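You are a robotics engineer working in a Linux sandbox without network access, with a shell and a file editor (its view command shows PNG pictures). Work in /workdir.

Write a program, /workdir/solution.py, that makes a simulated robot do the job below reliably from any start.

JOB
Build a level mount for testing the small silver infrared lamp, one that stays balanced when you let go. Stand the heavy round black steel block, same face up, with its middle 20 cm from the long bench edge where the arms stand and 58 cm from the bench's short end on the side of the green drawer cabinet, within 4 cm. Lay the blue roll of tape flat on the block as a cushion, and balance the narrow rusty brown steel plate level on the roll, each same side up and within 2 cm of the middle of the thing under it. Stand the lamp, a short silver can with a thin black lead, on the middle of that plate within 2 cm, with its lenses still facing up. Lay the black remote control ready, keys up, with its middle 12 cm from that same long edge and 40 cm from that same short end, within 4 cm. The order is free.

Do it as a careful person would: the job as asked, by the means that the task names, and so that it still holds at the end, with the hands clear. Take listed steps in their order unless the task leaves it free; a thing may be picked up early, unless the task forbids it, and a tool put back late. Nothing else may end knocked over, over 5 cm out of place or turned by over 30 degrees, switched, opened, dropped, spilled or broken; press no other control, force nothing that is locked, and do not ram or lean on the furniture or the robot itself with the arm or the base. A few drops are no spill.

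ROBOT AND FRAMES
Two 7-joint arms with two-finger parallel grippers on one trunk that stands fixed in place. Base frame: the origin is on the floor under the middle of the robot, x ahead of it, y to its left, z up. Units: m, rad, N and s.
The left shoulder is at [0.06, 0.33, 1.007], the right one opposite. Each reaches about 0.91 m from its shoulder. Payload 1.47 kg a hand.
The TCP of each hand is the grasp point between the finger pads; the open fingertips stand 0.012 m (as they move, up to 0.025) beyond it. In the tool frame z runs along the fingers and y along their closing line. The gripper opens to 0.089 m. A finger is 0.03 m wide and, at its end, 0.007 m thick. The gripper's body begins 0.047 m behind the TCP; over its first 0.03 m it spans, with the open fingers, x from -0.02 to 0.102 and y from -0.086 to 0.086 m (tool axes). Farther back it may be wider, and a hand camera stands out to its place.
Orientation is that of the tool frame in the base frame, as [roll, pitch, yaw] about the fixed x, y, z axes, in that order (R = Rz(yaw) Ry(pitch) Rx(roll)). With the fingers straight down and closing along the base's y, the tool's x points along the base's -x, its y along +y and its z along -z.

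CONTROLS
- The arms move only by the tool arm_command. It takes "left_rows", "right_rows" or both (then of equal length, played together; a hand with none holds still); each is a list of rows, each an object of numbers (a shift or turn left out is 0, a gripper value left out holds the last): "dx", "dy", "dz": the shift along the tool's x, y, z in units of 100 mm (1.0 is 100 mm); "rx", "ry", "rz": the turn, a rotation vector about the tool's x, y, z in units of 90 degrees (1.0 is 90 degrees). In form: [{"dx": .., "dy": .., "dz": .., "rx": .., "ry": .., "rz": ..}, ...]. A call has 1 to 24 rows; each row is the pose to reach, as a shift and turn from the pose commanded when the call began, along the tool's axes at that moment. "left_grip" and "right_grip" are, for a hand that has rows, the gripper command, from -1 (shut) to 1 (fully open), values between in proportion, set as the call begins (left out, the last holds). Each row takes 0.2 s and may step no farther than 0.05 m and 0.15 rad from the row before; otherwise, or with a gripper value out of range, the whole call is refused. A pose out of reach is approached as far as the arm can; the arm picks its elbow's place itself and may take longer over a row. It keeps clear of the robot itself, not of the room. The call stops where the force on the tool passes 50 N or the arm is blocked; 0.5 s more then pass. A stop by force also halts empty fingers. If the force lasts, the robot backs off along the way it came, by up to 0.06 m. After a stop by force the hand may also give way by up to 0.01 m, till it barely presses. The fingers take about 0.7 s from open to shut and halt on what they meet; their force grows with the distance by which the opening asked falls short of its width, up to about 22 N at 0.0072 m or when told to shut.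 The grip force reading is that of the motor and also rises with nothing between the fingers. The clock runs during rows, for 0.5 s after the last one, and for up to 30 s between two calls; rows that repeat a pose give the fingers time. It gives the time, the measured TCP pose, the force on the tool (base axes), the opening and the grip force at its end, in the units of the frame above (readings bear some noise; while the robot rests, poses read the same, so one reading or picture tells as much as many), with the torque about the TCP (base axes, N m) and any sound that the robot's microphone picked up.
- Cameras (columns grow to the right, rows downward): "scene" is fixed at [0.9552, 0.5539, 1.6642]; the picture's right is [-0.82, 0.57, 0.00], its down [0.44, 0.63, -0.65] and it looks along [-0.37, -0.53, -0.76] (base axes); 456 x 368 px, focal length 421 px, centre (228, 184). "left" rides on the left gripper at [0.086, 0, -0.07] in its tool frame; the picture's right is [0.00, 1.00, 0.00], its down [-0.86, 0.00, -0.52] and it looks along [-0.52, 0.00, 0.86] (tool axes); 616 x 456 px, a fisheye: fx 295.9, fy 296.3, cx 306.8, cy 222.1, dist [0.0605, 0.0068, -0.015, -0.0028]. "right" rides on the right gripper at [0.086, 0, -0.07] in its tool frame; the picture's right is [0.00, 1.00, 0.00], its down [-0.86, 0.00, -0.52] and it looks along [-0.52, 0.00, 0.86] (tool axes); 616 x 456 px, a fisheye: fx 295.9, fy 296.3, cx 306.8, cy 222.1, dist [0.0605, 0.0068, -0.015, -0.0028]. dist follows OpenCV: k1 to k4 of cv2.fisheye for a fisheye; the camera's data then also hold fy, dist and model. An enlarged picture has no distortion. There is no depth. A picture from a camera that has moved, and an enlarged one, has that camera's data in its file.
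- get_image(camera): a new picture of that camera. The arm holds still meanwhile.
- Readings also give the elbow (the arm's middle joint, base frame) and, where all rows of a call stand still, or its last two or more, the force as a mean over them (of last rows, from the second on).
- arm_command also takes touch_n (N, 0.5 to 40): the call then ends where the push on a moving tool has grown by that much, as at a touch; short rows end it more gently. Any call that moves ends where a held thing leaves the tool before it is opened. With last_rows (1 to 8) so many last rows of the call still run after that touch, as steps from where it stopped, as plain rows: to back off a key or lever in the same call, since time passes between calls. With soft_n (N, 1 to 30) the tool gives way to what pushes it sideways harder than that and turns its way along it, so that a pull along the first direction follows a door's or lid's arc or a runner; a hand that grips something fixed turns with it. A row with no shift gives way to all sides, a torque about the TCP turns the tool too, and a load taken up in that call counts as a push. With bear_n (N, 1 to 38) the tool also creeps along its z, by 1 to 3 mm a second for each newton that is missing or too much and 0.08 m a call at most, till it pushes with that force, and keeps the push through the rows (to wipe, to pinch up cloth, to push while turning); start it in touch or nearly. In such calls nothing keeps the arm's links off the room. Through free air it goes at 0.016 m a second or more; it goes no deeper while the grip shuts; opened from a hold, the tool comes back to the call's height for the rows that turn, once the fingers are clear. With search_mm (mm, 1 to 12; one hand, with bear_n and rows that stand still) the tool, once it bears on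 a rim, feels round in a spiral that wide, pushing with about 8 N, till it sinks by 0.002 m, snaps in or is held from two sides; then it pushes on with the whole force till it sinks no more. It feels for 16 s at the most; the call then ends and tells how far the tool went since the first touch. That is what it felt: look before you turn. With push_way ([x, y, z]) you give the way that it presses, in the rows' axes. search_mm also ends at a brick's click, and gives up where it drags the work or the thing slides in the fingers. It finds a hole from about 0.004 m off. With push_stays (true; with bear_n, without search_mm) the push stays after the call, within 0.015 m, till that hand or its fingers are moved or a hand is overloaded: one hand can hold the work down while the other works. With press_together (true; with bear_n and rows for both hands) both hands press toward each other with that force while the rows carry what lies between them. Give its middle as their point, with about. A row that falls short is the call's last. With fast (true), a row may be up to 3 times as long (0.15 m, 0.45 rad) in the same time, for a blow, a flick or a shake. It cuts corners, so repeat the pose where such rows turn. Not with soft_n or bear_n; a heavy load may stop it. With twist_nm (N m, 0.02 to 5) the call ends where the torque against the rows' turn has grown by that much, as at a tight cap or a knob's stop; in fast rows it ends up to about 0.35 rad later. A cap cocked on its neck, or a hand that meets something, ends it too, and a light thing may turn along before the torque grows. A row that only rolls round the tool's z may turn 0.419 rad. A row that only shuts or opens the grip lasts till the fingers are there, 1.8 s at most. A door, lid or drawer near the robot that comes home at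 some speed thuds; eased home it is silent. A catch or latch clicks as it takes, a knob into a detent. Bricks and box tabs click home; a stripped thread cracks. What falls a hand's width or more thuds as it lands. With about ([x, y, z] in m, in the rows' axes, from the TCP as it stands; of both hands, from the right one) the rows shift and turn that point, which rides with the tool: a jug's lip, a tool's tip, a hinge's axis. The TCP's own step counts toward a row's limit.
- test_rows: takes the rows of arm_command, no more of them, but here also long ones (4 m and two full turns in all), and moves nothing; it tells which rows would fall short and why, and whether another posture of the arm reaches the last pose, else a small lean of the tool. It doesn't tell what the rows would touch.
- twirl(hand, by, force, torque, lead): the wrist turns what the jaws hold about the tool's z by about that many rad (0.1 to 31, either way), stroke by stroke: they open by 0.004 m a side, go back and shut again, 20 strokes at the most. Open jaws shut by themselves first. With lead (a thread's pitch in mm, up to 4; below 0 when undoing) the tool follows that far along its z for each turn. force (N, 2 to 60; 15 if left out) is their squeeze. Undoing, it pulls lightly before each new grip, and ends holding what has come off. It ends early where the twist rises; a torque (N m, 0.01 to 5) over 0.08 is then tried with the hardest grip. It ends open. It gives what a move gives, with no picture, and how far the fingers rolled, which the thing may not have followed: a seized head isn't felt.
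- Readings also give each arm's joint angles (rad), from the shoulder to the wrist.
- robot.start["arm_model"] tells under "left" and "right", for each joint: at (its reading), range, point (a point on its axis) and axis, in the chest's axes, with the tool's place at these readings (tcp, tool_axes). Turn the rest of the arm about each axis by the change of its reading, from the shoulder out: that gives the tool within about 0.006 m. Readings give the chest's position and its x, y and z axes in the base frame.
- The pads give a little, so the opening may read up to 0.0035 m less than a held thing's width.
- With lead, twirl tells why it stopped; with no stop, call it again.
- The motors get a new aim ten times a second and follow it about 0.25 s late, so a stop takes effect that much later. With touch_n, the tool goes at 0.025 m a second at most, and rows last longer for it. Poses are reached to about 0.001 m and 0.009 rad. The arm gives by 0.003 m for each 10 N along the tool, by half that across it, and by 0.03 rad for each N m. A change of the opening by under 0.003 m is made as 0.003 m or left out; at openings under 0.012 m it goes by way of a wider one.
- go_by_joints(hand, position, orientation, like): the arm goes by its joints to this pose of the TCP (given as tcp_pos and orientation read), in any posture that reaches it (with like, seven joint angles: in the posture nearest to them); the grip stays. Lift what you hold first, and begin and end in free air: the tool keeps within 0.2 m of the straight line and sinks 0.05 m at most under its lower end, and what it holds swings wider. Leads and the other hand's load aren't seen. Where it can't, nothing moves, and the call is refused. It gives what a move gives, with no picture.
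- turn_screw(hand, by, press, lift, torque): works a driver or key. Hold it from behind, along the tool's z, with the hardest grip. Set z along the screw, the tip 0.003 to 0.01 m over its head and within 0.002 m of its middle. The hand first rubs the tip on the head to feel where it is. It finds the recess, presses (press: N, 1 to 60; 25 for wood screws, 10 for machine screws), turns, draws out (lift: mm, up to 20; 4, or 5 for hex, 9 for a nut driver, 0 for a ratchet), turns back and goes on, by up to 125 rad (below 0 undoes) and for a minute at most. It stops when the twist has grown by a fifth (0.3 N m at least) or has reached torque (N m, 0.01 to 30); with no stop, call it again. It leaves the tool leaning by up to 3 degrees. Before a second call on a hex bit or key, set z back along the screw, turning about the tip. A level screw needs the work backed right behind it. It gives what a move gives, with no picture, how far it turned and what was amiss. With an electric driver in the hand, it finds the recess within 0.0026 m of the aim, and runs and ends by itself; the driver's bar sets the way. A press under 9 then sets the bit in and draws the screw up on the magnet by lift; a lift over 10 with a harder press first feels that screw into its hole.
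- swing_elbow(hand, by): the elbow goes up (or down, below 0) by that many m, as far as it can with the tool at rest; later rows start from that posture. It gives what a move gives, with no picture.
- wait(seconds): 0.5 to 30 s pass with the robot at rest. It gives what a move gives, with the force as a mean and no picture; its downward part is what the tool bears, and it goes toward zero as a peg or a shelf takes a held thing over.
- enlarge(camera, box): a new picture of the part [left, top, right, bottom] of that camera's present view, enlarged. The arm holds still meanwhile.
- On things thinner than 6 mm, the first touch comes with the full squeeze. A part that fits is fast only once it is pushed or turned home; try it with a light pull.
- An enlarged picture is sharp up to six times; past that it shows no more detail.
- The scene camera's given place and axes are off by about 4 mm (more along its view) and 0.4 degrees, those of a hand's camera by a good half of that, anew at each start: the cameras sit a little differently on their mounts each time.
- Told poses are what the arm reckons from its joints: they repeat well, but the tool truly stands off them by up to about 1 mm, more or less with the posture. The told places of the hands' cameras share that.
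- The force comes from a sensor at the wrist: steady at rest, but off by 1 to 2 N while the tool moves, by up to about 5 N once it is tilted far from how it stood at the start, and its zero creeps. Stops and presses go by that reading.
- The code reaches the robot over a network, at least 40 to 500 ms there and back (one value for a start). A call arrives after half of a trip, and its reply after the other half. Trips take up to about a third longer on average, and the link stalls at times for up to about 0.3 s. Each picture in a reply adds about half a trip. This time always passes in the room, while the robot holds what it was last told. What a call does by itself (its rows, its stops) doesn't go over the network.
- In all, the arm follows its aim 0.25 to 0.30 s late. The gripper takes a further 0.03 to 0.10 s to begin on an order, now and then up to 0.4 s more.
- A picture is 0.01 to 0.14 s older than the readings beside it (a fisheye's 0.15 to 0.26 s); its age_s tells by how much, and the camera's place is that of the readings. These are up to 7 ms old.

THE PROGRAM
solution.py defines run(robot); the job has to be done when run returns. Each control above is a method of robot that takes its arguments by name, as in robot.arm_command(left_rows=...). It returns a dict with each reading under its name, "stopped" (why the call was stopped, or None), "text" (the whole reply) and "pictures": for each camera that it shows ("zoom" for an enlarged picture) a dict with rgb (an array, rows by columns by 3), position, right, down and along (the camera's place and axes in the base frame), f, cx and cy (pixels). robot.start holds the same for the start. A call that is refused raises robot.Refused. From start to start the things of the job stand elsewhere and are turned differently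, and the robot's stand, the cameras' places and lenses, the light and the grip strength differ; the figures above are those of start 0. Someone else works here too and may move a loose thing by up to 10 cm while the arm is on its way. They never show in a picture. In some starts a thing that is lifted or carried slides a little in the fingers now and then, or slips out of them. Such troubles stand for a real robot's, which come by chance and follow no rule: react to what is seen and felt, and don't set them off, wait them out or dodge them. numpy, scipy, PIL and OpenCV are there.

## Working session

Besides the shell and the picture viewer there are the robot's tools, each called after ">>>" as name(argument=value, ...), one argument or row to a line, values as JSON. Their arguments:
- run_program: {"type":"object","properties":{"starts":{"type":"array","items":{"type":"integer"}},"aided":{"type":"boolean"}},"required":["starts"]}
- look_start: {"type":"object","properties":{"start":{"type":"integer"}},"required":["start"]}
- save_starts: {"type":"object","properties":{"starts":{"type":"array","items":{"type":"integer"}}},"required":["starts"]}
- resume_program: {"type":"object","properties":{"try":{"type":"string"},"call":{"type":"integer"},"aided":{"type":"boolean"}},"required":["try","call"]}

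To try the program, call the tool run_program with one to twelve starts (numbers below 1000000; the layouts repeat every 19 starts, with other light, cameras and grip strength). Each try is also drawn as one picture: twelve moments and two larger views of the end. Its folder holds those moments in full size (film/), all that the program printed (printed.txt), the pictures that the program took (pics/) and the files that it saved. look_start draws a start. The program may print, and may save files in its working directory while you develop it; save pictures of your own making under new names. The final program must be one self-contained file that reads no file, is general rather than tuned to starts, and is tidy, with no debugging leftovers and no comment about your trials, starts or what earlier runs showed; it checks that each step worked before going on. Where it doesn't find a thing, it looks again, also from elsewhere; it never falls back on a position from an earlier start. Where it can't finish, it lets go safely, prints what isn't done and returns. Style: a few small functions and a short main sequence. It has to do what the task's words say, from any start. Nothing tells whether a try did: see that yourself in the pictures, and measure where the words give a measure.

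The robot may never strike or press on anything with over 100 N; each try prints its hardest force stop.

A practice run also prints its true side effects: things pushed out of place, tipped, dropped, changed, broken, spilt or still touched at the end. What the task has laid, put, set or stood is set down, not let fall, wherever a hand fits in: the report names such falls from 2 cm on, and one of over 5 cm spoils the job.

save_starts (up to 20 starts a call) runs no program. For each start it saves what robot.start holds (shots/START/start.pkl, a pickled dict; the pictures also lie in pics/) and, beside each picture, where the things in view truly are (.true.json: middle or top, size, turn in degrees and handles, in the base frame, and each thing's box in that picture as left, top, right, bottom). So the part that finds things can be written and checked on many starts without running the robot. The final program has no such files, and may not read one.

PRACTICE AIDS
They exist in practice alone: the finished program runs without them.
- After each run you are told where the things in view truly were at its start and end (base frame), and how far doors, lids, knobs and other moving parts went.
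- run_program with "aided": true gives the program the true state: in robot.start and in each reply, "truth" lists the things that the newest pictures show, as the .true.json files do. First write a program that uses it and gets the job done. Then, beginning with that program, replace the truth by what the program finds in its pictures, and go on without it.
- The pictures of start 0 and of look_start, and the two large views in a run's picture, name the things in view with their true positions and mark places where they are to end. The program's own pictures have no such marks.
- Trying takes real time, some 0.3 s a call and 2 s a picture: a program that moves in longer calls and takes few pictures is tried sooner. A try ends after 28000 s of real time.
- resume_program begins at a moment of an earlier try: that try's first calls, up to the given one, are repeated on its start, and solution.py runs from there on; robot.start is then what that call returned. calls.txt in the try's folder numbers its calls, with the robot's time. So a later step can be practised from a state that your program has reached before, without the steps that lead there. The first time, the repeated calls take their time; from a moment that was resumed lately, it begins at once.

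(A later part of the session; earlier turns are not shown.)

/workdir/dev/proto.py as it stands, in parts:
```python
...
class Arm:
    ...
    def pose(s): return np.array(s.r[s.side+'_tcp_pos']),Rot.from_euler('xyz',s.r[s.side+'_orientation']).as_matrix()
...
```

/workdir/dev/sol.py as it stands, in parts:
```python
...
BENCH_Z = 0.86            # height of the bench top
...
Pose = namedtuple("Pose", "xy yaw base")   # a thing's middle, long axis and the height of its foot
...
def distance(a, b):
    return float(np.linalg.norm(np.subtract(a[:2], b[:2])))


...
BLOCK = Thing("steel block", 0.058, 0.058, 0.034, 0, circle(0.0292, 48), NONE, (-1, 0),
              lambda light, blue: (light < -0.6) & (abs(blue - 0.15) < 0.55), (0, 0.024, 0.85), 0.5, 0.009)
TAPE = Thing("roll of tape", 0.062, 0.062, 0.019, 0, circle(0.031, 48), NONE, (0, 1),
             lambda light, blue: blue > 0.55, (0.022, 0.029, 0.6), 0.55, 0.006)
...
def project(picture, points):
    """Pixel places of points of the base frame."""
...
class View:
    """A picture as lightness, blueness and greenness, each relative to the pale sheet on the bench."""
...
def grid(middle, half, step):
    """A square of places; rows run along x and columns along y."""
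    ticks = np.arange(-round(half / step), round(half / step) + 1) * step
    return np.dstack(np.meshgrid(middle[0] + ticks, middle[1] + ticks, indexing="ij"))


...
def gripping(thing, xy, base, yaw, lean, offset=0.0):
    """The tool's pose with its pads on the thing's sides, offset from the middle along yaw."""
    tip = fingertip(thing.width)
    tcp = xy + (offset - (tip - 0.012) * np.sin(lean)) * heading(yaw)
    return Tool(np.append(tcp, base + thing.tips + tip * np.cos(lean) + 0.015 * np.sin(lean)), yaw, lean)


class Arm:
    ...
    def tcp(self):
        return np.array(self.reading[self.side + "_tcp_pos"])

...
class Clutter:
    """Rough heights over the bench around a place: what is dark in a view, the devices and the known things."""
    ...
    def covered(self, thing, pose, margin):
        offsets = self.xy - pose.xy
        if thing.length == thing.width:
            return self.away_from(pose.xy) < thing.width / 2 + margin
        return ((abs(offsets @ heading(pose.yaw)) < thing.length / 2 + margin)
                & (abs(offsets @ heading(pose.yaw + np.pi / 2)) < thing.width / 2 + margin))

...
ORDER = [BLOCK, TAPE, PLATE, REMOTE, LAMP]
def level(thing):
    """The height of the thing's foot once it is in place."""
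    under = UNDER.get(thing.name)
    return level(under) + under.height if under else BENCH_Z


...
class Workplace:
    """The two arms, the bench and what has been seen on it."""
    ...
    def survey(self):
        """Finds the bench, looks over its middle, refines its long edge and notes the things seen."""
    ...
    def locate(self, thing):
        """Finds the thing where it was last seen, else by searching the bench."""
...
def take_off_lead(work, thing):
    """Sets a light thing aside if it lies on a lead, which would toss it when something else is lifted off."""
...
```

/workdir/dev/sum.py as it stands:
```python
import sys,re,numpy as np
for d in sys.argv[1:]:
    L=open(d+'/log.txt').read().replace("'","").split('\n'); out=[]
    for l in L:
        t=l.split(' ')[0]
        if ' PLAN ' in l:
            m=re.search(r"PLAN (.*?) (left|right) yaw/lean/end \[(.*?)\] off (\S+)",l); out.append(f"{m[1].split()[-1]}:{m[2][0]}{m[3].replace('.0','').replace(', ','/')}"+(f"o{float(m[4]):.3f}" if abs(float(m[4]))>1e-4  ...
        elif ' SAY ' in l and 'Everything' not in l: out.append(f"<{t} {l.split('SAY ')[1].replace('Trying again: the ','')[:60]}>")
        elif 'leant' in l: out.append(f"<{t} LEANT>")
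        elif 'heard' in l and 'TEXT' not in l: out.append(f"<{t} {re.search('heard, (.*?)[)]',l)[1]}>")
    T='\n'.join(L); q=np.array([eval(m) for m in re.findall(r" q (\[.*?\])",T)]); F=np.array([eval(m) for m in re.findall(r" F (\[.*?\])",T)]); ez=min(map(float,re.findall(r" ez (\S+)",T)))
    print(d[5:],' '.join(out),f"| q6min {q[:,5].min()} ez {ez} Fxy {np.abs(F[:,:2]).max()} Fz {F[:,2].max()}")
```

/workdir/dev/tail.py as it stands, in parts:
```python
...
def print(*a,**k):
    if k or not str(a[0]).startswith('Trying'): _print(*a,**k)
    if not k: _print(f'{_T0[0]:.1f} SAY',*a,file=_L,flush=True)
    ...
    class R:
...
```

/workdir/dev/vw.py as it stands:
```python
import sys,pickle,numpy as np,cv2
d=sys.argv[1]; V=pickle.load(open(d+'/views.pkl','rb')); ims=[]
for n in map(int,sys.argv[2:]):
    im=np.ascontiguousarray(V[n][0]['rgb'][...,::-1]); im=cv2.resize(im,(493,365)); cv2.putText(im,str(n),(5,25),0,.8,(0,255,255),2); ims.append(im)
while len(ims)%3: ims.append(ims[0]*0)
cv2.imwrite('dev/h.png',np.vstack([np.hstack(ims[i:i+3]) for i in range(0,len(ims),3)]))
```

>>> run_program(
  starts=[42,23,32,38],
  aided=true,
)

```text
start 42: the program ran to its end; ended at 305 s after 182 calls; force stops 0; side effects: none; picture: runs/023_start42/film.png
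truly, at the start (base frame, m): round steel block middle [0.721, -0.172, 0.88], turned 161.0 degrees; test area top [0.56, -0.13, 0.86], turned -90.0 degrees; insulating tape middle [0.888, -0.07, 0.872], turned -154.0 degrees; rusty steel plate middle [0.525, -0.254, 0.863], turned -90.0 degrees; infrared lamp middle [0.668, 0.227, 0.895], turned -90.0 degrees; remote control middle [0.62, 0.088, 0.866], turned -177.0 degrees; camera stand middle [0.498, 0.194, 0.893], turned to -0.0 degrees (shut 0.0, open 70.0); pink power jack middle [0.436, 0.201, 0.866], turned -169.0 degrees; extension jack middle [0.486, 0.094, 0.866], turned 173.0 degrees; camera B2 video jack middle [0.437, 0.216, 0.867], turned -180.0 degrees; wing nut middle [0.525, 0.19, 0.873], turned to -0.0 degrees (shut 0.0, open 90.0); extension plug middle [0.531, 0.065, 0.865], turned -14.0 degrees; bullet camera middle [0.539, 0.235, 0.892], turned -104.0 degrees; black extension lead middle [0.547, 0.138, 0.863]; wing nut middle [0.546, 0.312, 0.91], turned to 0.0 degrees (shut 0.0, open 90.0); camera stand middle [0.516, 0.319, 0.891], turned to 4.6 degrees (shut 0.0, open 70.0)
truly, at the end (base frame, m): round steel block middle [0.628, -0.022, 0.877], turned 173.0 degrees; test area top [0.56, -0.13, 0.86], turned -90.0 degrees; insulating tape middle [0.63, -0.022, 0.903], turned -157.0 degrees; rusty steel plate middle [0.629, -0.022, 0.916], turned -131.0 degrees; infrared lamp middle [0.629, -0.018, 0.953], turned -90.0 degrees; remote control middle [0.551, -0.202, 0.866], turned -140.0 degrees; small hook middle [0.459, 0.576, 0.886], turned -90.0 degrees; thin black lead middle [0.478, 0.579, 0.889]; marker pen middle [0.478, -0.46, 0.869], turned -87.0 degrees; white terminal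 plug middle [0.516, 0.494, 0.889], turned 123.0 degrees; big hank's outer power plug middle [0.52, 0.477, 0.887], turned 91.0 degrees; big hank's power jack middle [0.501, 0.557, 0.887], turned -36.0 degrees; thin white lead middle [0.505, 0.544, 0.883]; camera B1 video jack middle [0.49, 0.416, 0.867], turned 67.0 degrees; red power jack middle [0.497, 0.428, 0.867], turned 143.0 degrees; big hank's outer white video plug middle [0.537, 0.494, 0.89], turned 75.0 degrees
truly, parts that move: camera stand turns from 0 (shut) to 70 (open) degrees: -0 at the start, -0 to -0 on the way, -0 at the end; wing nut turns from 0 (shut) to 90 (open) degrees: -0 at the start, -0 to -0 on the way, -0 at the end; wing nut turns from 0 (shut) to 90 (open) degrees: 0 at the start, 0 to 0 on the way, 0 at the end; camera stand turns from 0 (shut) to 70 (open) degrees: 4.6 at the start, 4.6 to 4.6 on the way, 4.6 at the end; recorder switch turns from -12 (shut) to 12 (open) degrees: -12 at the start, -12 to -12 on the way, -12 at the end; erase button slides from 0 (shut) to 2 (open) mm: -0 at the start, -0 to -0 on the way, -0 at the end; snapshot button slides from 0 (shut) to 2 (open) mm: -0 at the start, -0 to -0 on the way, -0 at the end; camera stand turns from 0 (shut) to 70 (open) degrees: -0 at the start, -0 to 4.6 on the way, 4.6 at the end
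Everything is in place.
tilts [0, 0, 0, 1, 0]

start 23: the program ran to its end; ended at 287 s after 166 calls; force stops 0; side effects: none; picture: runs/023_start23/film.png
truly, at the start (base frame, m): round steel block middle [0.721, -0.172, 0.88], turned 161.0 degrees; test area top [0.56, -0.13, 0.86], turned -90.0 degrees; insulating tape middle [0.888, -0.07, 0.872], turned -154.0 degrees; rusty steel plate middle [0.525, -0.254, 0.863], turned -90.0 degrees; infrared lamp middle [0.668, 0.227, 0.895], turned -90.0 degrees; remote control middle [0.62, 0.088, 0.866], turned -177.0 degrees; extension jack middle [0.486, 0.093, 0.866], turned 173.0 degrees; camera stand middle [0.498, 0.194, 0.893], turned to -0.0 degrees (shut 0.0, open 70.0); pink power jack middle [0.436, 0.201, 0.866], turned -169.0 degrees; extension plug middle [0.531, 0.065, 0.865], turned -14.0 degrees; camera B2 video jack middle [0.437, 0.215, 0.867], turned 180.0 degrees; black power lead middle [0.464, 0.206, 0.869]; black video lead middle [0.464, 0.212, 0.868]; wing nut middle [0.525, 0.189, 0.873], turned to -0.0 degrees (shut 0.0, open 90.0); black extension lead middle [0.547, 0.138, 0.863]; bullet camera middle [0.539, 0.235, 0.892], turned -104.0 degrees
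truly, at the end (base frame, m): round steel block middle [0.628, -0.019, 0.877], turned 162.0 degrees; test area top [0.56, -0.13, 0.86], turned -90.0 degrees; insulating tape middle [0.619, -0.016, 0.906], turned -143.0 degrees; rusty steel plate middle [0.616, -0.015, 0.918], turned -132.0 degrees; infrared lamp middle [0.618, -0.02, 0.956], turned -89.0 degrees; remote control middle [0.548, -0.199, 0.866], turned -150.0 degrees; small hook middle [0.459, 0.576, 0.886], turned -90.0 degrees; thin black lead middle [0.478, 0.579, 0.889]; white terminal plug middle [0.516, 0.494, 0.889], turned 123.0 degrees; marker pen middle [0.478, -0.46, 0.869], turned -87.0 degrees; big hank's outer power plug middle [0.52, 0.477, 0.887], turned 91.0 degrees; big hank's power jack middle [0.501, 0.557, 0.887], turned -36.0 degrees; thin white lead middle [0.505, 0.544, 0.883]; camera B1 video jack middle [0.49, 0.416, 0.867], turned 67.0 degrees; red power jack middle [0.497, 0.428, 0.867], turned 142.0 degrees; big hank's outer white video plug middle [0.537, 0.494, 0.89], turned 75.0 degrees
truly, parts that move: camera stand turns from 0 (shut) to 70 (open) degrees: -0 at the start, -0 to 4.6 on the way, 4.6 at the end; wing nut turns from 0 (shut) to 90 (open) degrees: -0 at the start, -0 to -0 on the way, -0 at the end; recorder switch turns from -12 (shut) to 12 (open) degrees: -12 at the start, -12 to -12 on the way, -12 at the end; erase button slides from 0 (shut) to 2 (open) mm: -0 at the start, -0 to -0 on the way, -0 at the end; snapshot button slides from 0 (shut) to 2 (open) mm: -0 at the start, -0 to -0 on the way, -0 at the end; blue down key slides from 0 (shut) to 1 (open) mm: -0 at the start, -0 to -0 on the way, -0 at the end; wing nut turns from 0 (shut) to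 90 (open) degrees: -0 at the start, -0 to -0 on the way, -0 at the end; wing nut turns from 0 (shut) to 90 (open) degrees: 0 at the start, 0 to 0 on the way, 0 at the end
Everything is in place.
tilts [0, 6, 6, 5, 0]

start 32: the program ran to its end; ended at 313 s after 180 calls; force stops 0; side effects: none; picture: runs/023_start32/film.png
truly, at the start (base frame, m): round steel block middle [0.797, -0.02, 0.88], turned -66.0 degrees; test area top [0.51, -0.08, 0.86], turned -90.0 degrees; insulating tape middle [0.696, -0.102, 0.872], turned -105.0 degrees; rusty steel plate middle [0.488, -0.207, 0.863], turned -90.0 degrees; infrared lamp middle [0.618, 0.277, 0.895], turned -90.0 degrees; remote control middle [0.697, 0.212, 0.866], turned -90.0 degrees; camera stand middle [0.448, 0.244, 0.893], turned to -0.0 degrees (shut 0.0, open 70.0); extension jack middle [0.436, 0.143, 0.866], turned 173.0 degrees; pink power jack middle [0.386, 0.251, 0.866], turned -169.0 degrees; black power lead middle [0.414, 0.256, 0.869]; camera B2 video jack middle [0.387, 0.265, 0.867], turned 180.0 degrees; black video lead middle [0.414, 0.262, 0.868]; wing nut middle [0.475, 0.239, 0.873], turned to -0.0 degrees (shut 0.0, open 90.0); extension plug middle [0.481, 0.115, 0.865], turned -14.0 degrees; black extension lead middle [0.497, 0.188, 0.863]; bullet camera middle [0.489, 0.285, 0.892], turned -104.0 degrees
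truly, at the end (base frame, m): round steel block middle [0.578, 0.03, 0.877], turned -69.0 degrees; test area top [0.51, -0.08, 0.86], turned -90.0 degrees; insulating tape middle [0.577, 0.035, 0.903], turned -105.0 degrees; rusty steel plate middle [0.572, 0.036, 0.916], turned -122.0 degrees; infrared lamp middle [0.57, 0.035, 0.953], turned -90.0 degrees; remote control middle [0.497, -0.152, 0.866], turned -130.0 degrees; white terminal plug middle [0.466, 0.544, 0.889], turned 123.0 degrees; big hank's outer power plug middle [0.47, 0.527, 0.887], turned 91.0 degrees; marker pen middle [0.428, -0.41, 0.869], turned -87.0 degrees; camera B1 video jack middle [0.44, 0.466, 0.867], turned 67.0 degrees; red power jack middle [0.447, 0.478, 0.867], turned 142.0 degrees; camera stand middle [0.467, 0.369, 0.891], turned to 4.6 degrees (shut 0.0, open 70.0); wing nut middle [0.496, 0.362, 0.91], turned to 0.0 degrees (shut 0.0, open 90.0); big hank's outer white video plug middle [0.487, 0.544, 0.89], turned 75.0 degrees; thin white lead middle [0.506, 0.513, 0.892]; small hook middle [0.409, 0.626, 0.886], turned -90.0 degrees
truly, parts that move: camera stand turns from 0 (shut) to 70 (open) degrees: -0 at the start, -0 to 4.6 on the way, 4.6 at the end; wing nut turns from 0 (shut) to 90 (open) degrees: -0 at the start, -0 to -0 on the way, 0 at the end; recorder switch turns from -12 (shut) to 12 (open) degrees: -12 at the start, -12 to -12 on the way, -12 at the end; erase button slides from 0 (shut) to 2 (open) mm: -0 at the start, -0 to -0 on the way, -0 at the end; snapshot button slides from 0 (shut) to 2 (open) mm: -0 at the start, -0 to -0 on the way, -0 at the end; wing nut turns from 0 (shut) to 90 (open) degrees: -0 at the start, -0 to -0 on the way,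 -0 at the end; wing nut turns from 0 (shut) to 90 (open) degrees: 0 at the start, 0 to 0 on the way, 0 at the end; lamp bracket turns from 0 (shut) to 80 (open) degrees: 0 at the start, 0 to 0.7 on the way, 0.7 at the end
Everything is in place.
tilts [0, 0, 0, 1, 0]

start 38: the program ran to its end; ended at 302 s after 156 calls; force stops 0; side effects: none; picture: runs/023_start38/film.png
truly, at the start (base frame, m): round steel block middle [0.783, 0.065, 0.88], turned -10.0 degrees; test area top [0.56, 0.02, 0.86], turned -90.0 degrees; insulating tape middle [0.845, -0.031, 0.872], turned 15.0 degrees; rusty steel plate middle [0.509, -0.062, 0.863], turned -90.0 degrees; infrared lamp middle [0.668, 0.377, 0.895], turned -90.0 degrees; remote control middle [0.747, 0.312, 0.866], turned -90.0 degrees; extension jack middle [0.486, 0.243, 0.866], turned 173.0 degrees; extension plug middle [0.531, 0.215, 0.865], turned -14.0 degrees; camera stand middle [0.498, 0.344, 0.893], turned to -0.0 degrees (shut 0.0, open 70.0); pink power jack middle [0.436, 0.351, 0.866], turned -169.0 degrees; camera B2 video jack middle [0.437, 0.365, 0.867], turned 180.0 degrees; black power lead middle [0.464, 0.356, 0.869]; black video lead middle [0.464, 0.362, 0.868]; black extension lead middle [0.547, 0.288, 0.863]; wing nut middle [0.525, 0.339, 0.873], turned to -0.0 degrees (shut 0.0, open 90.0); marker pen middle [0.478, -0.31, 0.869], turned -87.0 degrees
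truly, at the end (base frame, m): round steel block middle [0.628, 0.131, 0.877], turned -10.0 degrees; test area top [0.56, 0.02, 0.86], turned -90.0 degrees; insulating tape middle [0.629, 0.132, 0.903], turned 25.0 degrees; rusty steel plate middle [0.634, 0.131, 0.916], turned -21.0 degrees; infrared lamp middle [0.63, 0.132, 0.953], turned -91.0 degrees; remote control middle [0.548, -0.049, 0.866], turned -119.0 degrees; camera stand middle [0.517, 0.469, 0.891], turned to 4.6 degrees (shut 0.0, open 70.0); camera B2 video jack middle [0.437, 0.365, 0.867], turned 180.0 degrees; wing nut middle [0.547, 0.461, 0.91], turned to 0.0 degrees (shut 0.0, open 90.0); pink power jack middle [0.436, 0.351, 0.866], turned -169.0 degrees; camera stand middle [0.498, 0.344, 0.893], turned to -0.0 degrees (shut 0.0, open 70.0); black power lead middle [0.464, 0.356, 0.869]; camera B1 video jack middle [0.49, 0.566, 0.867], turned 67.0 degrees; bullet camera middle [0.539, 0.385, 0.892], turned -104.0 degrees; red power jack middle [0.497, 0.578, 0.867], turned 142.0 degrees; bullet camera middle [0.563, 0.504, 0.892], turned -113.0 degrees
truly, parts that move: camera stand turns from 0 (shut) to 70 (open) degrees: -0 at the start, -0 to 4.6 on the way, -0 at the end; wing nut turns from 0 (shut) to 90 (open) degrees: -0 at the start, -0 to -0 on the way, 0 at the end; camera stand turns from 0 (shut) to 70 (open) degrees: 4.6 at the start, 4.6 to 4.6 on the way, 4.6 at the end; camera stand turns from 0 (shut) to 70 (open) degrees: -0 at the start, -0 to -0 on the way, -0 at the end; recorder switch turns from -12 (shut) to 12 (open) degrees: -12 at the start, -12 to -12 on the way, -12 at the end; erase button slides from 0 (shut) to 2 (open) mm: -0 at the start, -0 to -0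 on the way, -0 at the end; snapshot button slides from 0 (shut) to 2 (open) mm: -0 at the start, -0 to -0 on the way, -0 at the end; record button slides from 0 (shut) to 2 (open) mm: -0 at the start, -0 to -0 on the way, -0 at the end
Everything is in place.
tilts [0, 0, 0, 1, 0]
```

```bash
cd /workdir && python3 dev/sum.py runs/023*; awk '$1>95 && $1<150' runs/023_start23/log.txt | grep -v TEXT | sed 's/ q \[.*\] ez/ ez/' | cut -c1-170 | head -50
```

```text
023_start23 tape:r-0/50/10 block:r10/10/10 tape:r30/5/30 plate:r81/5/40 control:l-88/15/-60o-0.012 lamp:l-33/10/-33 | q6min -0.5 ez 1.08 Fxy 2.1 Fz 2.4
023_start32 tape:r10/10/10 block:r10/40/20 <87.4 steel block slipped out of the fingers> block:r30/15/30 tape:r30/0/30 plate:r81/0/50 control:l0/0/-40o-0.024 lamp:l-27/0/-28 | q6min 0.2 ez 1.16 Fxy 3.1 Fz 5.6
023_start38 tape:l-20/50/-20 block:l-20/30/-20 tape:l-40/15/-30 plate:l-99/0/-30 control:l-0/5/-30o-0.024 lamp:l-27/0/-28 | q6min -0.2 ez 1.09 Fxy 2.1 Fz 2.8
023_start42 tape:r0/50/10 <53.3 roll of tape slipped out of the fingers> tape:r10/55/10 block:r10/10/20 tape:r20/5/20 plate:r80/5/40 control:l-88/15/-50o-0.012 lamp:l-32/10/-31 | q6min -0.6 ez 1.07 Fxy 2.1 Fz 2.5
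97.1    r 4  [0.72, -0.1703, 0.9376] F [0.0, -0.1, -6.6] w 0.0572 ez 1.21  
100.1    r 12  [0.6254, -0.021, 0.9384] F [0.2, -1.2, -6.8] w 0.0572 ez 1.24  
102.5    r 9 {'touch_n': 4} [0.6263, -0.0202, 0.9046] F [0.2, -0.2, -6.8] w 0.0572 ez 1.23  
105.5    r 18 {'touch_n': 3} [0.6257, -0.0193, 0.8925] F [0.4, -0.3, -4.7] w 0.0572 ez 1.23 stopped in row 12 (right hand): the force on the tool changed by as much as wa
108.0    r 3 {'right_grip': 0.8426966292134832} [0.6255, -0.0199, 0.8925] F [0.0, -0.1, 0.3] w 0.082 ez 1.23  
109.8    r 6  [0.6248, -0.0197, 0.9522] F [-0.2, -0.2, 0.1] w 0.082 ez 1.24  
111.0    r 3  [0.6256, -0.02, 1.0098] F [0.2, -0.2, -0.2] w 0.082 ez 1.25  
112.4    r 3 {'right_grip': 1.0} [0.6257, -0.02, 1.0101] F [0.0, -0.4, 0.3] w 0.0888 ez 1.25  
113.9    r 4  [0.5915, -0.0396, 1.0254] F [0.1, -0.4, 0.2] w 0.0888 ez 1.29  
113.9 match 16 steel block r 0.008 base 0.86 score 0.69 ([0.63, -0.018], 0) ('err', [2.0, 1.0], 'z', 0.86, 'tilt', 0)
115.3    r 3  [0.5833, -0.153, 1.0112] F [0.0, -0.6, 0.2] w 0.0888 ez 1.3  
115.3 match 17 roll of tape r 0.16 base 0.86 score 0.81 ([0.624, -0.139], 0) ('err', [2.0, 1.0], 'z', 0.86, 'tilt', 0)
115.3 match 17 roll of tape r 0.16 base 0.894 score 0.0 None None
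115.3 PLAN roll of tape right yaw/lean/end [30.0, 5.0, 30.0] off 0.0 lift 0.909 end [0.63, -0.018] cpu 0.4
117.1    r 3 {'right_grip': 0.9325842696629212} [0.583, -0.1528, 1.0103] F [-0.1, -0.4, 0.1] w 0.086 ez 1.3  
118.5    r 4  [0.6232, -0.1397, 1.0111] F [-0.2, -0.6, 0.5] w 0.086 ez 1.27  
119.5    r 2  [0.6227, -0.1394, 0.9428] F [-0.1, -0.1, 1.0] w 0.086 ez 1.26  
119.5 match 18 roll of tape r 0.04 base 0.86 score 0.79 ([0.623, -0.139], 0) ('err', [1.0, 1.0], 'z', 0.86, 'tilt', 0)
121.4    r 6 {'touch_n': 6} [0.6229, -0.1398, 0.914] F [-0.1, -0.2, 0.1] w 0.086 ez 1.26  
123.4    r 7 {'touch_n': 6} [0.6229, -0.1399, 0.8882] F [0.4, -0.1, 0.4] w 0.086 ez 1.25  
123.4 match 19 roll of tape r 0.04 base 0.86 score 0.81 ([0.622, -0.14], 0) ('err', [0.0, 0.0], 'z', 0.86, 'tilt', 0)
125.1    r 3 {'right_grip': 0.2359550561797754} [0.6228, -0.1398, 0.8888] F [0.4, -0.7, 1.0] w 0.0616 ez 1.25  
126.3    r 3 {'right_grip': -1.0} [0.6227, -0.1387, 0.8888] F [0.1, -0.3, 0.4] w 0.0616 ez 1.25  
127.8    r 4  [0.6223, -0.1399, 0.936] F [0.1, -0.5, -0.1] w 0.0616 ez 1.26  
128.8    r 2  [0.6442, -0.117, 0.9363] F [0.0, -0.5, -0.1] w 0.0616 ez 1.24  
128.8 match 20 steel block r 0.03 base 0.86 score 0.59 ([0.627, -0.016], 0) ('err', [-1.0, 3.0], 'z', 0.86, 'tilt', 0)
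130.9    r 7  [0.6274, -0.0164, 0.936] F [0.2, 0.0, -0.1] w 0.0616 ez 1.22  
131.7    r 1 {'touch_n': 4} [0.6264, -0.0166, 0.9338] F [0.0, -0.2, -0.5] w 0.0616 ez 1.22  
134.1    r 18 {'touch_n': 3} [0.6275, -0.0169, 0.9263] F [-0.2, -0.9, 1.7] w 0.0616 ez 1.22 stopped in row 9 (right hand): the force on the tool changed by as much as was
135.8    r 7 {'touch_n': 4} [0.6266, -0.0173, 0.9254] F [0.1, -1.2, 2.4] w 0.0616 ez 1.22 stopped in row 6 (right hand): the force on the tool changed by as much as was a
137.2    r 3 {'right_grip': 0.9325842696629212} [0.6261, -0.0172, 0.9248] F [0.0, -0.2, 0.5] w 0.0856 ez 1.22  
138.8    r 5  [0.6265, -0.0168, 0.9723] F [0.2, -0.4, 0.3] w 0.0856 ez 1.23  
139.9    r 2  [0.6264, -0.0167, 1.0103] F [0.0, -0.3, 0.4] w 0.0856 ez 1.23  
141.3    r 4  [0.5921, -0.036, 1.0441] F [0.1, -0.6, 0.0] w 0.0856 ez 1.3  
141.3 match 21 roll of tape r 0.16 base 0.86 score 0.31 ([0.624, -0.02], 0) ('err', [-2.0, -2.0], 'z', 0.893, 'tilt', 7)
141.3 match 21 roll of tape r 0.16 base 0.894 score 0.82 ([0.625, -0.017], 0) ('err', [-1.0, 1.0], 'z', 0.893, 'tilt', 7)
143.5    r 7  [0.4759, -0.2594, 1.0104] F [0.2, -0.8, 0.5] w 0.0856 ez 1.29  
144.3    r 1  [0.4764, -0.2596, 1.0033] F [-0.3, -0.3, 0.5] w 0.0856 ez 1.29  
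144.3 match 22 steel plate r 0.16 base 0.86 score 0.82 ([0.526, -0.252], 81) ('err', [1.0, 2.0], 'z', 0.86, 'tilt', 0)
144.3 match 22 steel plate r 0.16 base 0.913 score 0.37 ([0.524, -0.238], 79) ('err', [-1.0, 16.0], 'z', 0.86, 'tilt', 0)
144.3 PLAN steel plate right yaw/lean/end [81.0, 5.0, 40.0] off 0.0 lift 0.928 end [0.625, -0.017] cpu 1.0
146.4    r 1  [0.4759, -0.2595, 1.0093] F [0.1, -0.3, 0.2] w 0.0856 ez 1.29  
147.8    r 3 {'right_grip': 0.4943820224719102} [0.4759, -0.2595, 1.0094] F [-0.1, -0.2, 0.0] w 0.0664 ez 1.29  
```

View /workdir/runs/023_start23/film.png

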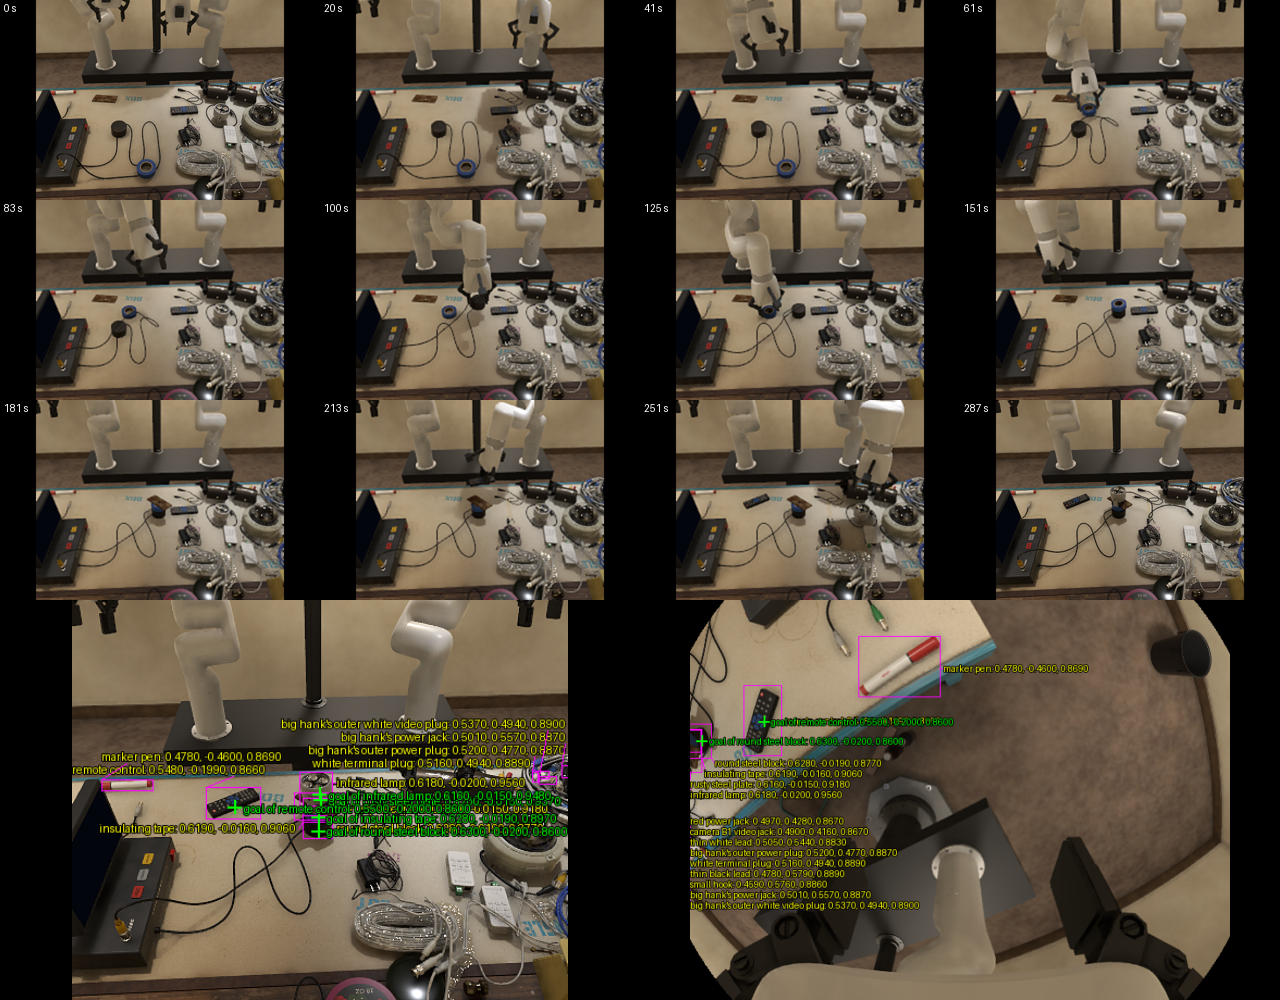

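```bash
cd /workdir && python3 dev/vw.py runs/023_start23 10 11 12 13 14 15 16 20 21; awk '$1>40 && $1<98' runs/023_start23/log.txt | grep -v TEXT | sed 's/ q \[.*\] ez/ ez/' | cut -c1-130 | grep -v "score 0.[0-2]"
```

```text
40.7    r 3 {'right_grip': 0.9325842696629212} [0.5891, -0.1165, 1.1155] F [0.4, -0.7, 0.3] w 0.086 ez 1.3  
43.7    r 8  [0.8705, -0.0747, 1.0112] F [-0.1, -0.6, -0.1] w 0.086 ez 1.14  
44.7    r 2  [0.8787, -0.0731, 0.9481] F [-0.1, -0.8, -0.1] w 0.086 ez 1.11  
44.7 match 10 roll of tape r 0.04 base 0.86 score 0.83 ([0.888, -0.069], 0) ('err', [0.0, 1.0], 'z', 0.859, 'tilt', 5)
47.4    r 6 {'touch_n': 6} [0.8821, -0.071, 0.9156] F [-0.1, -0.7, 0.0] w 0.086 ez 1.09  
49.4    r 7 {'touch_n': 6} [0.8818, -0.0703, 0.8907] F [-0.2, -0.8, 0.2] w 0.086 ez 1.08  
49.4 match 11 roll of tape r 0.04 base 0.86 score 0.77 ([0.889, -0.071], 0) ('err', [1.0, -1.0], 'z', 0.859, 'tilt', 5)
51.2    r 3 {'right_grip': 0.2359550561797754} [0.8818, -0.0704, 0.8912] F [-0.5, -1.1, 0.3] w 0.062 ez 1.08  
52.4    r 3 {'right_grip': -1.0} [0.8817, -0.0705, 0.891] F [-0.3, -1.3, 2.1] w 0.062 ez 1.08  
54.1    r 5  [0.8819, -0.0703, 0.9396] F [-0.4, -0.5, -0.5] w 0.062 ez 1.1  
58.3    r 18  [0.615, -0.1423, 0.94] F [0.3, -0.8, -0.5] w 0.062 ez 1.28  
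60.9    r 10 {'touch_n': 4} [0.6153, -0.1411, 0.9022] F [0.0, -0.8, -0.3] w 0.062 ez 1.25  
63.9    r 17 {'touch_n': 3} [0.6152, -0.1411, 0.8902] F [0.3, -0.6, -0.2] w 0.062 ez 1.24 stopped in row 12 (right hand): the forc
65.5    r 3 {'right_grip': 0.9325842696629212} [0.6152, -0.1411, 0.8902] F [0.1, -0.9, 0.0] w 0.086 ez 1.24  
67.1    r 5  [0.6146, -0.1414, 0.9379] F [0.0, -0.7, -0.3] w 0.086 ez 1.28  
68.5    r 4  [0.6149, -0.1414, 1.0102] F [0.2, -0.1, -0.2] w 0.086 ez 1.3  
71.2    r 8  [0.5089, -0.3286, 1.2081] F [-0.5, -0.7, 0.1] w 0.086 ez 1.28  
80.1    r 13  [0.6844, -0.185, 1.0271] F [0.0, -0.6, 0.1] w 0.086 ez 1.28  
80.1 match 12 steel block r 0.008 base 0.86 score 0.81 ([0.722, -0.171], 0) ('err', [1.0, 1.0], 'z', 0.859, 'tilt', 7)
82.6    r 5  [0.5919, -0.0391, 1.0551] F [0.1, -0.6, 0.3] w 0.086 ez 1.3  
82.6 match 13 remote control r 0.12 base 0.86 score 0.81 ([0.622, 0.09], 92) ('err', [2.0, 2.0], 'z', 0.86, 'tilt', 0)
82.6 PLAN steel block right yaw/lean/end [10.0, 10.0, 10.0] off 0.0 lift 0.905 end [0.627, -0.02] cpu 0.3
84.6    r 3 {'right_grip': 0.8426966292134832} [0.5919, -0.0392, 1.0552] F [0.2, -0.7, 0.5] w 0.082 ez 1.3  
86.2    r 5  [0.7192, -0.1706, 1.0117] F [0.0, -0.1, 0.7] w 0.082 ez 1.22  
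88.0    r 2  [0.7204, -0.1705, 0.9465] F [-0.2, -0.3, 0.6] w 0.082 ez 1.22  
88.0 match 14 steel block r 0.04 base 0.86 score 0.72 ([0.72, -0.17], 0) ('err', [-1.0, 2.0], 'z', 0.859, 'tilt', 7)
89.4    r 3 {'touch_n': 6} [0.7193, -0.1698, 0.9321] F [-0.1, -0.4, 0.0] w 0.082 ez 1.21  
92.0    r 10 {'touch_n': 6} [0.7194, -0.1705, 0.8926] F [-0.2, -0.5, 0.3] w 0.082 ez 1.21  
92.0 match 15 steel block r 0.04 base 0.86 score 0.69 ([0.72, -0.171], 0) ('err', [-1.0, 1.0], 'z', 0.859, 'tilt', 7)
93.7    r 3 {'right_grip': 0.1460674157303372} [0.7195, -0.1709, 0.893] F [-0.8, -2.1, 0.6] w 0.0588 ez 1.21  
94.9    r 3 {'right_grip': -1.0} [0.7194, -0.1708, 0.893] F [-0.7, -2.0, 0.2] w 0.0588 ez 1.21  
97.1    r 4  [0.72, -0.1703, 0.9376] F [0.0, -0.1, -6.6] w 0.0572 ez 1.21  
```

View /workdir/dev/h.png

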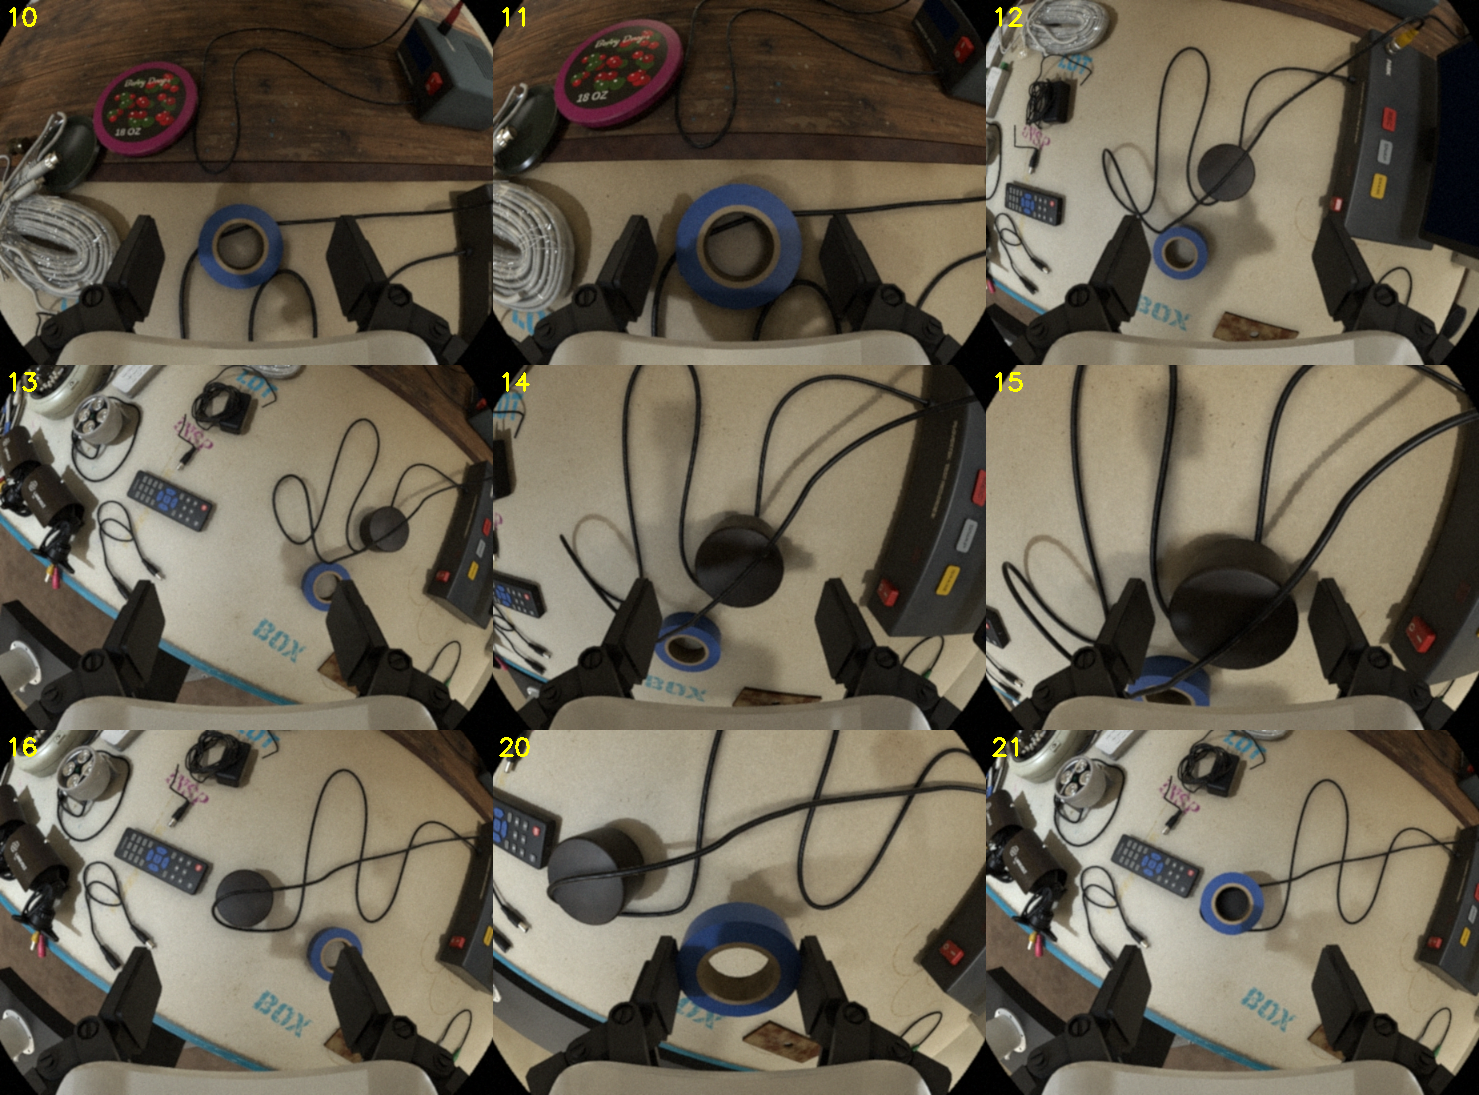

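```bash
cd /workdir && cat > dev/rel.py <<'E'
import glob,re,numpy as np,pickle,sys
sys.path.insert(0,'dev')
from sol import *
T={t.name:t for t in ORDER}; R={}
for d in sorted(glob.glob('runs/01[5-9]_start*')+glob.glob('runs/02[13-9]_*')+glob.glob('runs/0[3-9]*')):
    try: L=open(d+'/log.txt').read().split('\n')
    except: continue
    th=None; prev=''
    for l in L:
        m=re.search(r"PLAN (.*?) (left|right) yaw/lean/end \[(.*?)\]",l)
        if m: th=T[m[1]]; lean=np.radians(eval(m[3])[1]); held=False
        if th and "_grip': -1.0" in l: held=True
        elif th and held and "_grip'" in l:
            held=False; w=float(re.search(r" w (\S+)",prev)[1]) if ' w ' in prev else 0
            if abs(w-th.width)<.005:
                z=eval(re.search(r"(\[[^\[]*?\]) F ",prev)[1])[2]
                r=[z-gripping(th,np.zeros(2),b,0,lean).tcp[2] for b in (BENCH_Z,level(th))]; k=int(np.argmin(np.abs(r)))
                R.setdefault((th.name,k),[]).append((round(1000*r[k],1),d[5:]))
        if ' F [' in l: prev=l
for k,v in R.items():
    v.sort(); print(k,len(v),np.percentile([x[0] for x in v],[0,10,50,90]).round(1),v[-5:])
E
python3 dev/rel.py
python3 - <<'E'
import glob,re,numpy as np,pickle,sys
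sys.path.insert(0,'/workdir/dev')
from sol import *
out=[]; ims=[]
for d in sorted(glob.glob('/workdir/runs/01[5-9]_start*')+glob.glob('/workdir/runs/02[13]_*')):
    try: L=open(d+'/log.txt').read().split('\n'); V=pickle.load(open(d+'/views.pkl','rb'))
    except: continue
    last=None
    for l in L:
        m=re.search(r"match (\d+) steel block r (0.008|0.16) base \S+ score (\S+) \(\[(.*?)\]",l)
        if m and float(m[3])>.5: last=(int(m[1]),np.array(eval(m[4])))
        m=re.search(r"PLAN roll of tape.*end \[(.*?)\] cpu",l)
        if m and last and distance(eval(m[1].split('[')[-1]),last[1])<.005:
            v=View(*V[last[0]][:2]); pose=Pose(last[1],0,BENCH_Z)
            c=Clutter(v,pose.xy,KDTree(np.zeros((1,2))),[],(BLOCK,pose))
            out.append((d[14:],[int(c.leads[c.covered(BLOCK,pose,m_)].sum()) for m_ in (.008,.012,.016)])); break
print([o for o in out if o[1][2]],len(out))
E
```

```text
('roll of tape', 0) 28 [-6.2 -3.2 -0.3  0.9] [(np.float64(0.6), '016_start35'), (np.float64(0.9), '019_start26'), (np.float64(1.0), '016_start21'), (np.float64(2.7), '021_start33'), (np.float64(3.0), '016_start20')]
('steel block', 0) 29 [-5.6 -3.3  0.1  1.8] [(np.float64(1.1), '016_start20'), (np.float64(1.8), '019_start19'), (np.float64(1.9), '018_start37'), (np.float64(2.5), '021_start30'), (np.float64(4.3), '018_start21')]
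('roll of tape', 1) 25 [-2.6 -0.3  0.3  1.3] [(np.float64(0.7), '023_start32'), (np.float64(0.9), '023_start38'), (np.float64(1.5), '023_start42'), (np.float64(3.8), '023_start23'), (np.float64(4.6), '021_start42')]
('steel plate', 1) 25 [0.3 0.4 0.8 2.1] [(np.float64(1.6), '021_start33'), (np.float64(1.7), '023_start38'), (np.float64(2.3), '018_start31'), (np.float64(4.0), '023_start23'), (np.float64(4.3), '021_start30')]
('remote control', 0) 27 [-0.3  0.1  2.3  7.4] [(np.float64(6.6), '016_start21'), (np.float64(6.7), '023_start32'), (np.float64(8.5), '018_start21'), (np.float64(38.7), '019_start23'), (np.float64(39.8), '021_start42')]
('infrared lamp', 1) 25 [-0.4 -0.1  0.2  0.8] [(np.float64(0.6), '021_start30'), (np.float64(0.7), '018_start31'), (np.float64(0.8), '023_start32'), (np.float64(3.5), '023_start23'), (np.float64(6.5), '018_start21')]
('steel plate', 0) 21 [0.3 0.5 0.7 1. ] [(np.float64(0.8), '016_start31'), (np.float64(0.8), '016_start31'), (np.float64(1.0), '016_start31'), (np.float64(1.1), '016_start31'), (np.float64(1.2), '016_start31')]
[('021_start30', [0, 6, 17]), ('021_start33', [0, 0, 8]), ('021_start42', [0, 0, 8]), ('023_start23', [19, 41, 51])] 25
```

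```bash
cd /workdir && cat > dev/drag.py <<'E'
import glob,re,numpy as np,pickle,sys,cv2
sys.path.insert(0,'/workdir/dev')
from sol import *
ims=[]
for d in sys.argv[1:]:
    try: L=open(d+'/log.txt').read().split('\n'); V=pickle.load(open(d+'/views.pkl','rb'))
    except: continue
    P=[l for l in L if ' PLAN ' in l]
    if not P or 'tape' not in P[0]: continue
    seen=False; n=None
    for l in L:
        seen|=' PLAN ' in l
        m=re.search(r"match (\d+) steel block",l)
        if m and seen: n=int(m[1]); c=np.array(V[n][2]['round steel block']['centre'][:2]); break
    if n is None: continue
    p=V[n][0]; xy=grid(c+(-.02,.03),.2,.002)[::-1,::-1]
    px=project(p,np.dstack([xy,np.full(xy.shape[:2],.865)])).astype(np.float32)
    im=np.ascontiguousarray(cv2.remap(p['rgb'],px,None,cv2.INTER_LINEAR)[...,::-1])
    g=re.search(r"(left|right) yaw/lean/end \[(.*?), (.*?),",P[0])
    cv2.putText(im,d[5:].replace('_start',' ')+f" {g[1][0]}{g[2][:-2]}/{g[3][:-2]}",(2,14),0,.5,(0,255,255),1); ims.append(im)
while len(ims)%7: ims.append(ims[0]*0)
cv2.imwrite('dev/h.png',np.vstack([np.hstack(ims[i:i+7]) for i in range(0,len(ims),7)]))
E
python3 dev/drag.py runs/01[689]_start* runs/02[13]_start*
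```

```text
(no output)
```

View /workdir/dev/h.png

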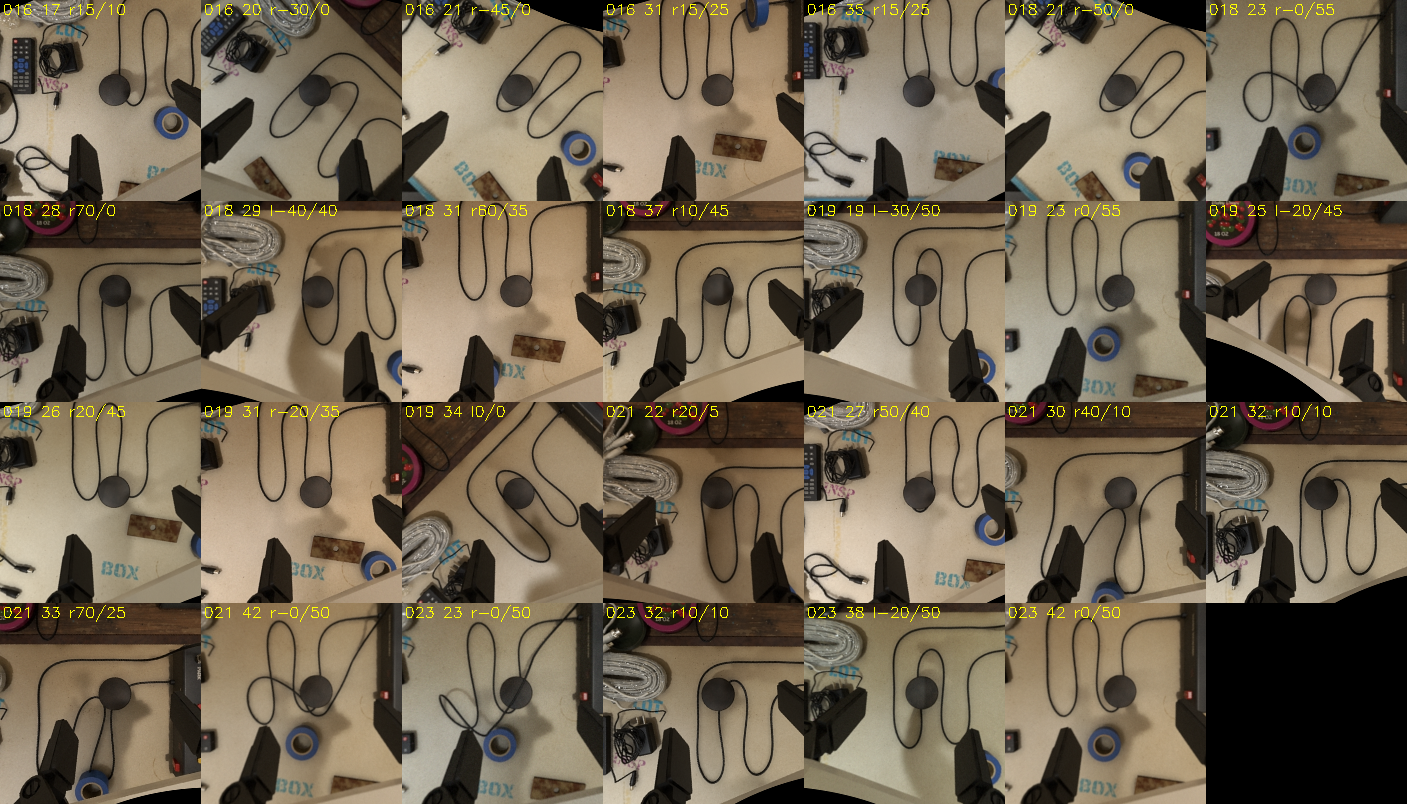

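```bash
cd /workdir && cat > dev/mk_drag.sh <<'E'
#!/bin/bash
cd /workdir; cat src/[a-z]_*.py > dev/sol.py; sed "s/0.55, 0.006)/0.55, $1)/" dev/sol.py > solution.py
cat >> solution.py <<'X'

def run(robot):
    work = Workplace(robot)
    work.survey(); take_off_lead(work, TAPE); work.locate(BLOCK)
X
cat dev/tail.py >> solution.py
E
chmod +x dev/mk_drag.sh; dev/mk_drag.sh 0.010; grep -n "0.55, 0.010" solution.py
```

```text
82:             lambda light, blue: blue > 0.55, (0.022, 0.029, 0.6), 0.55, 0.010)
```

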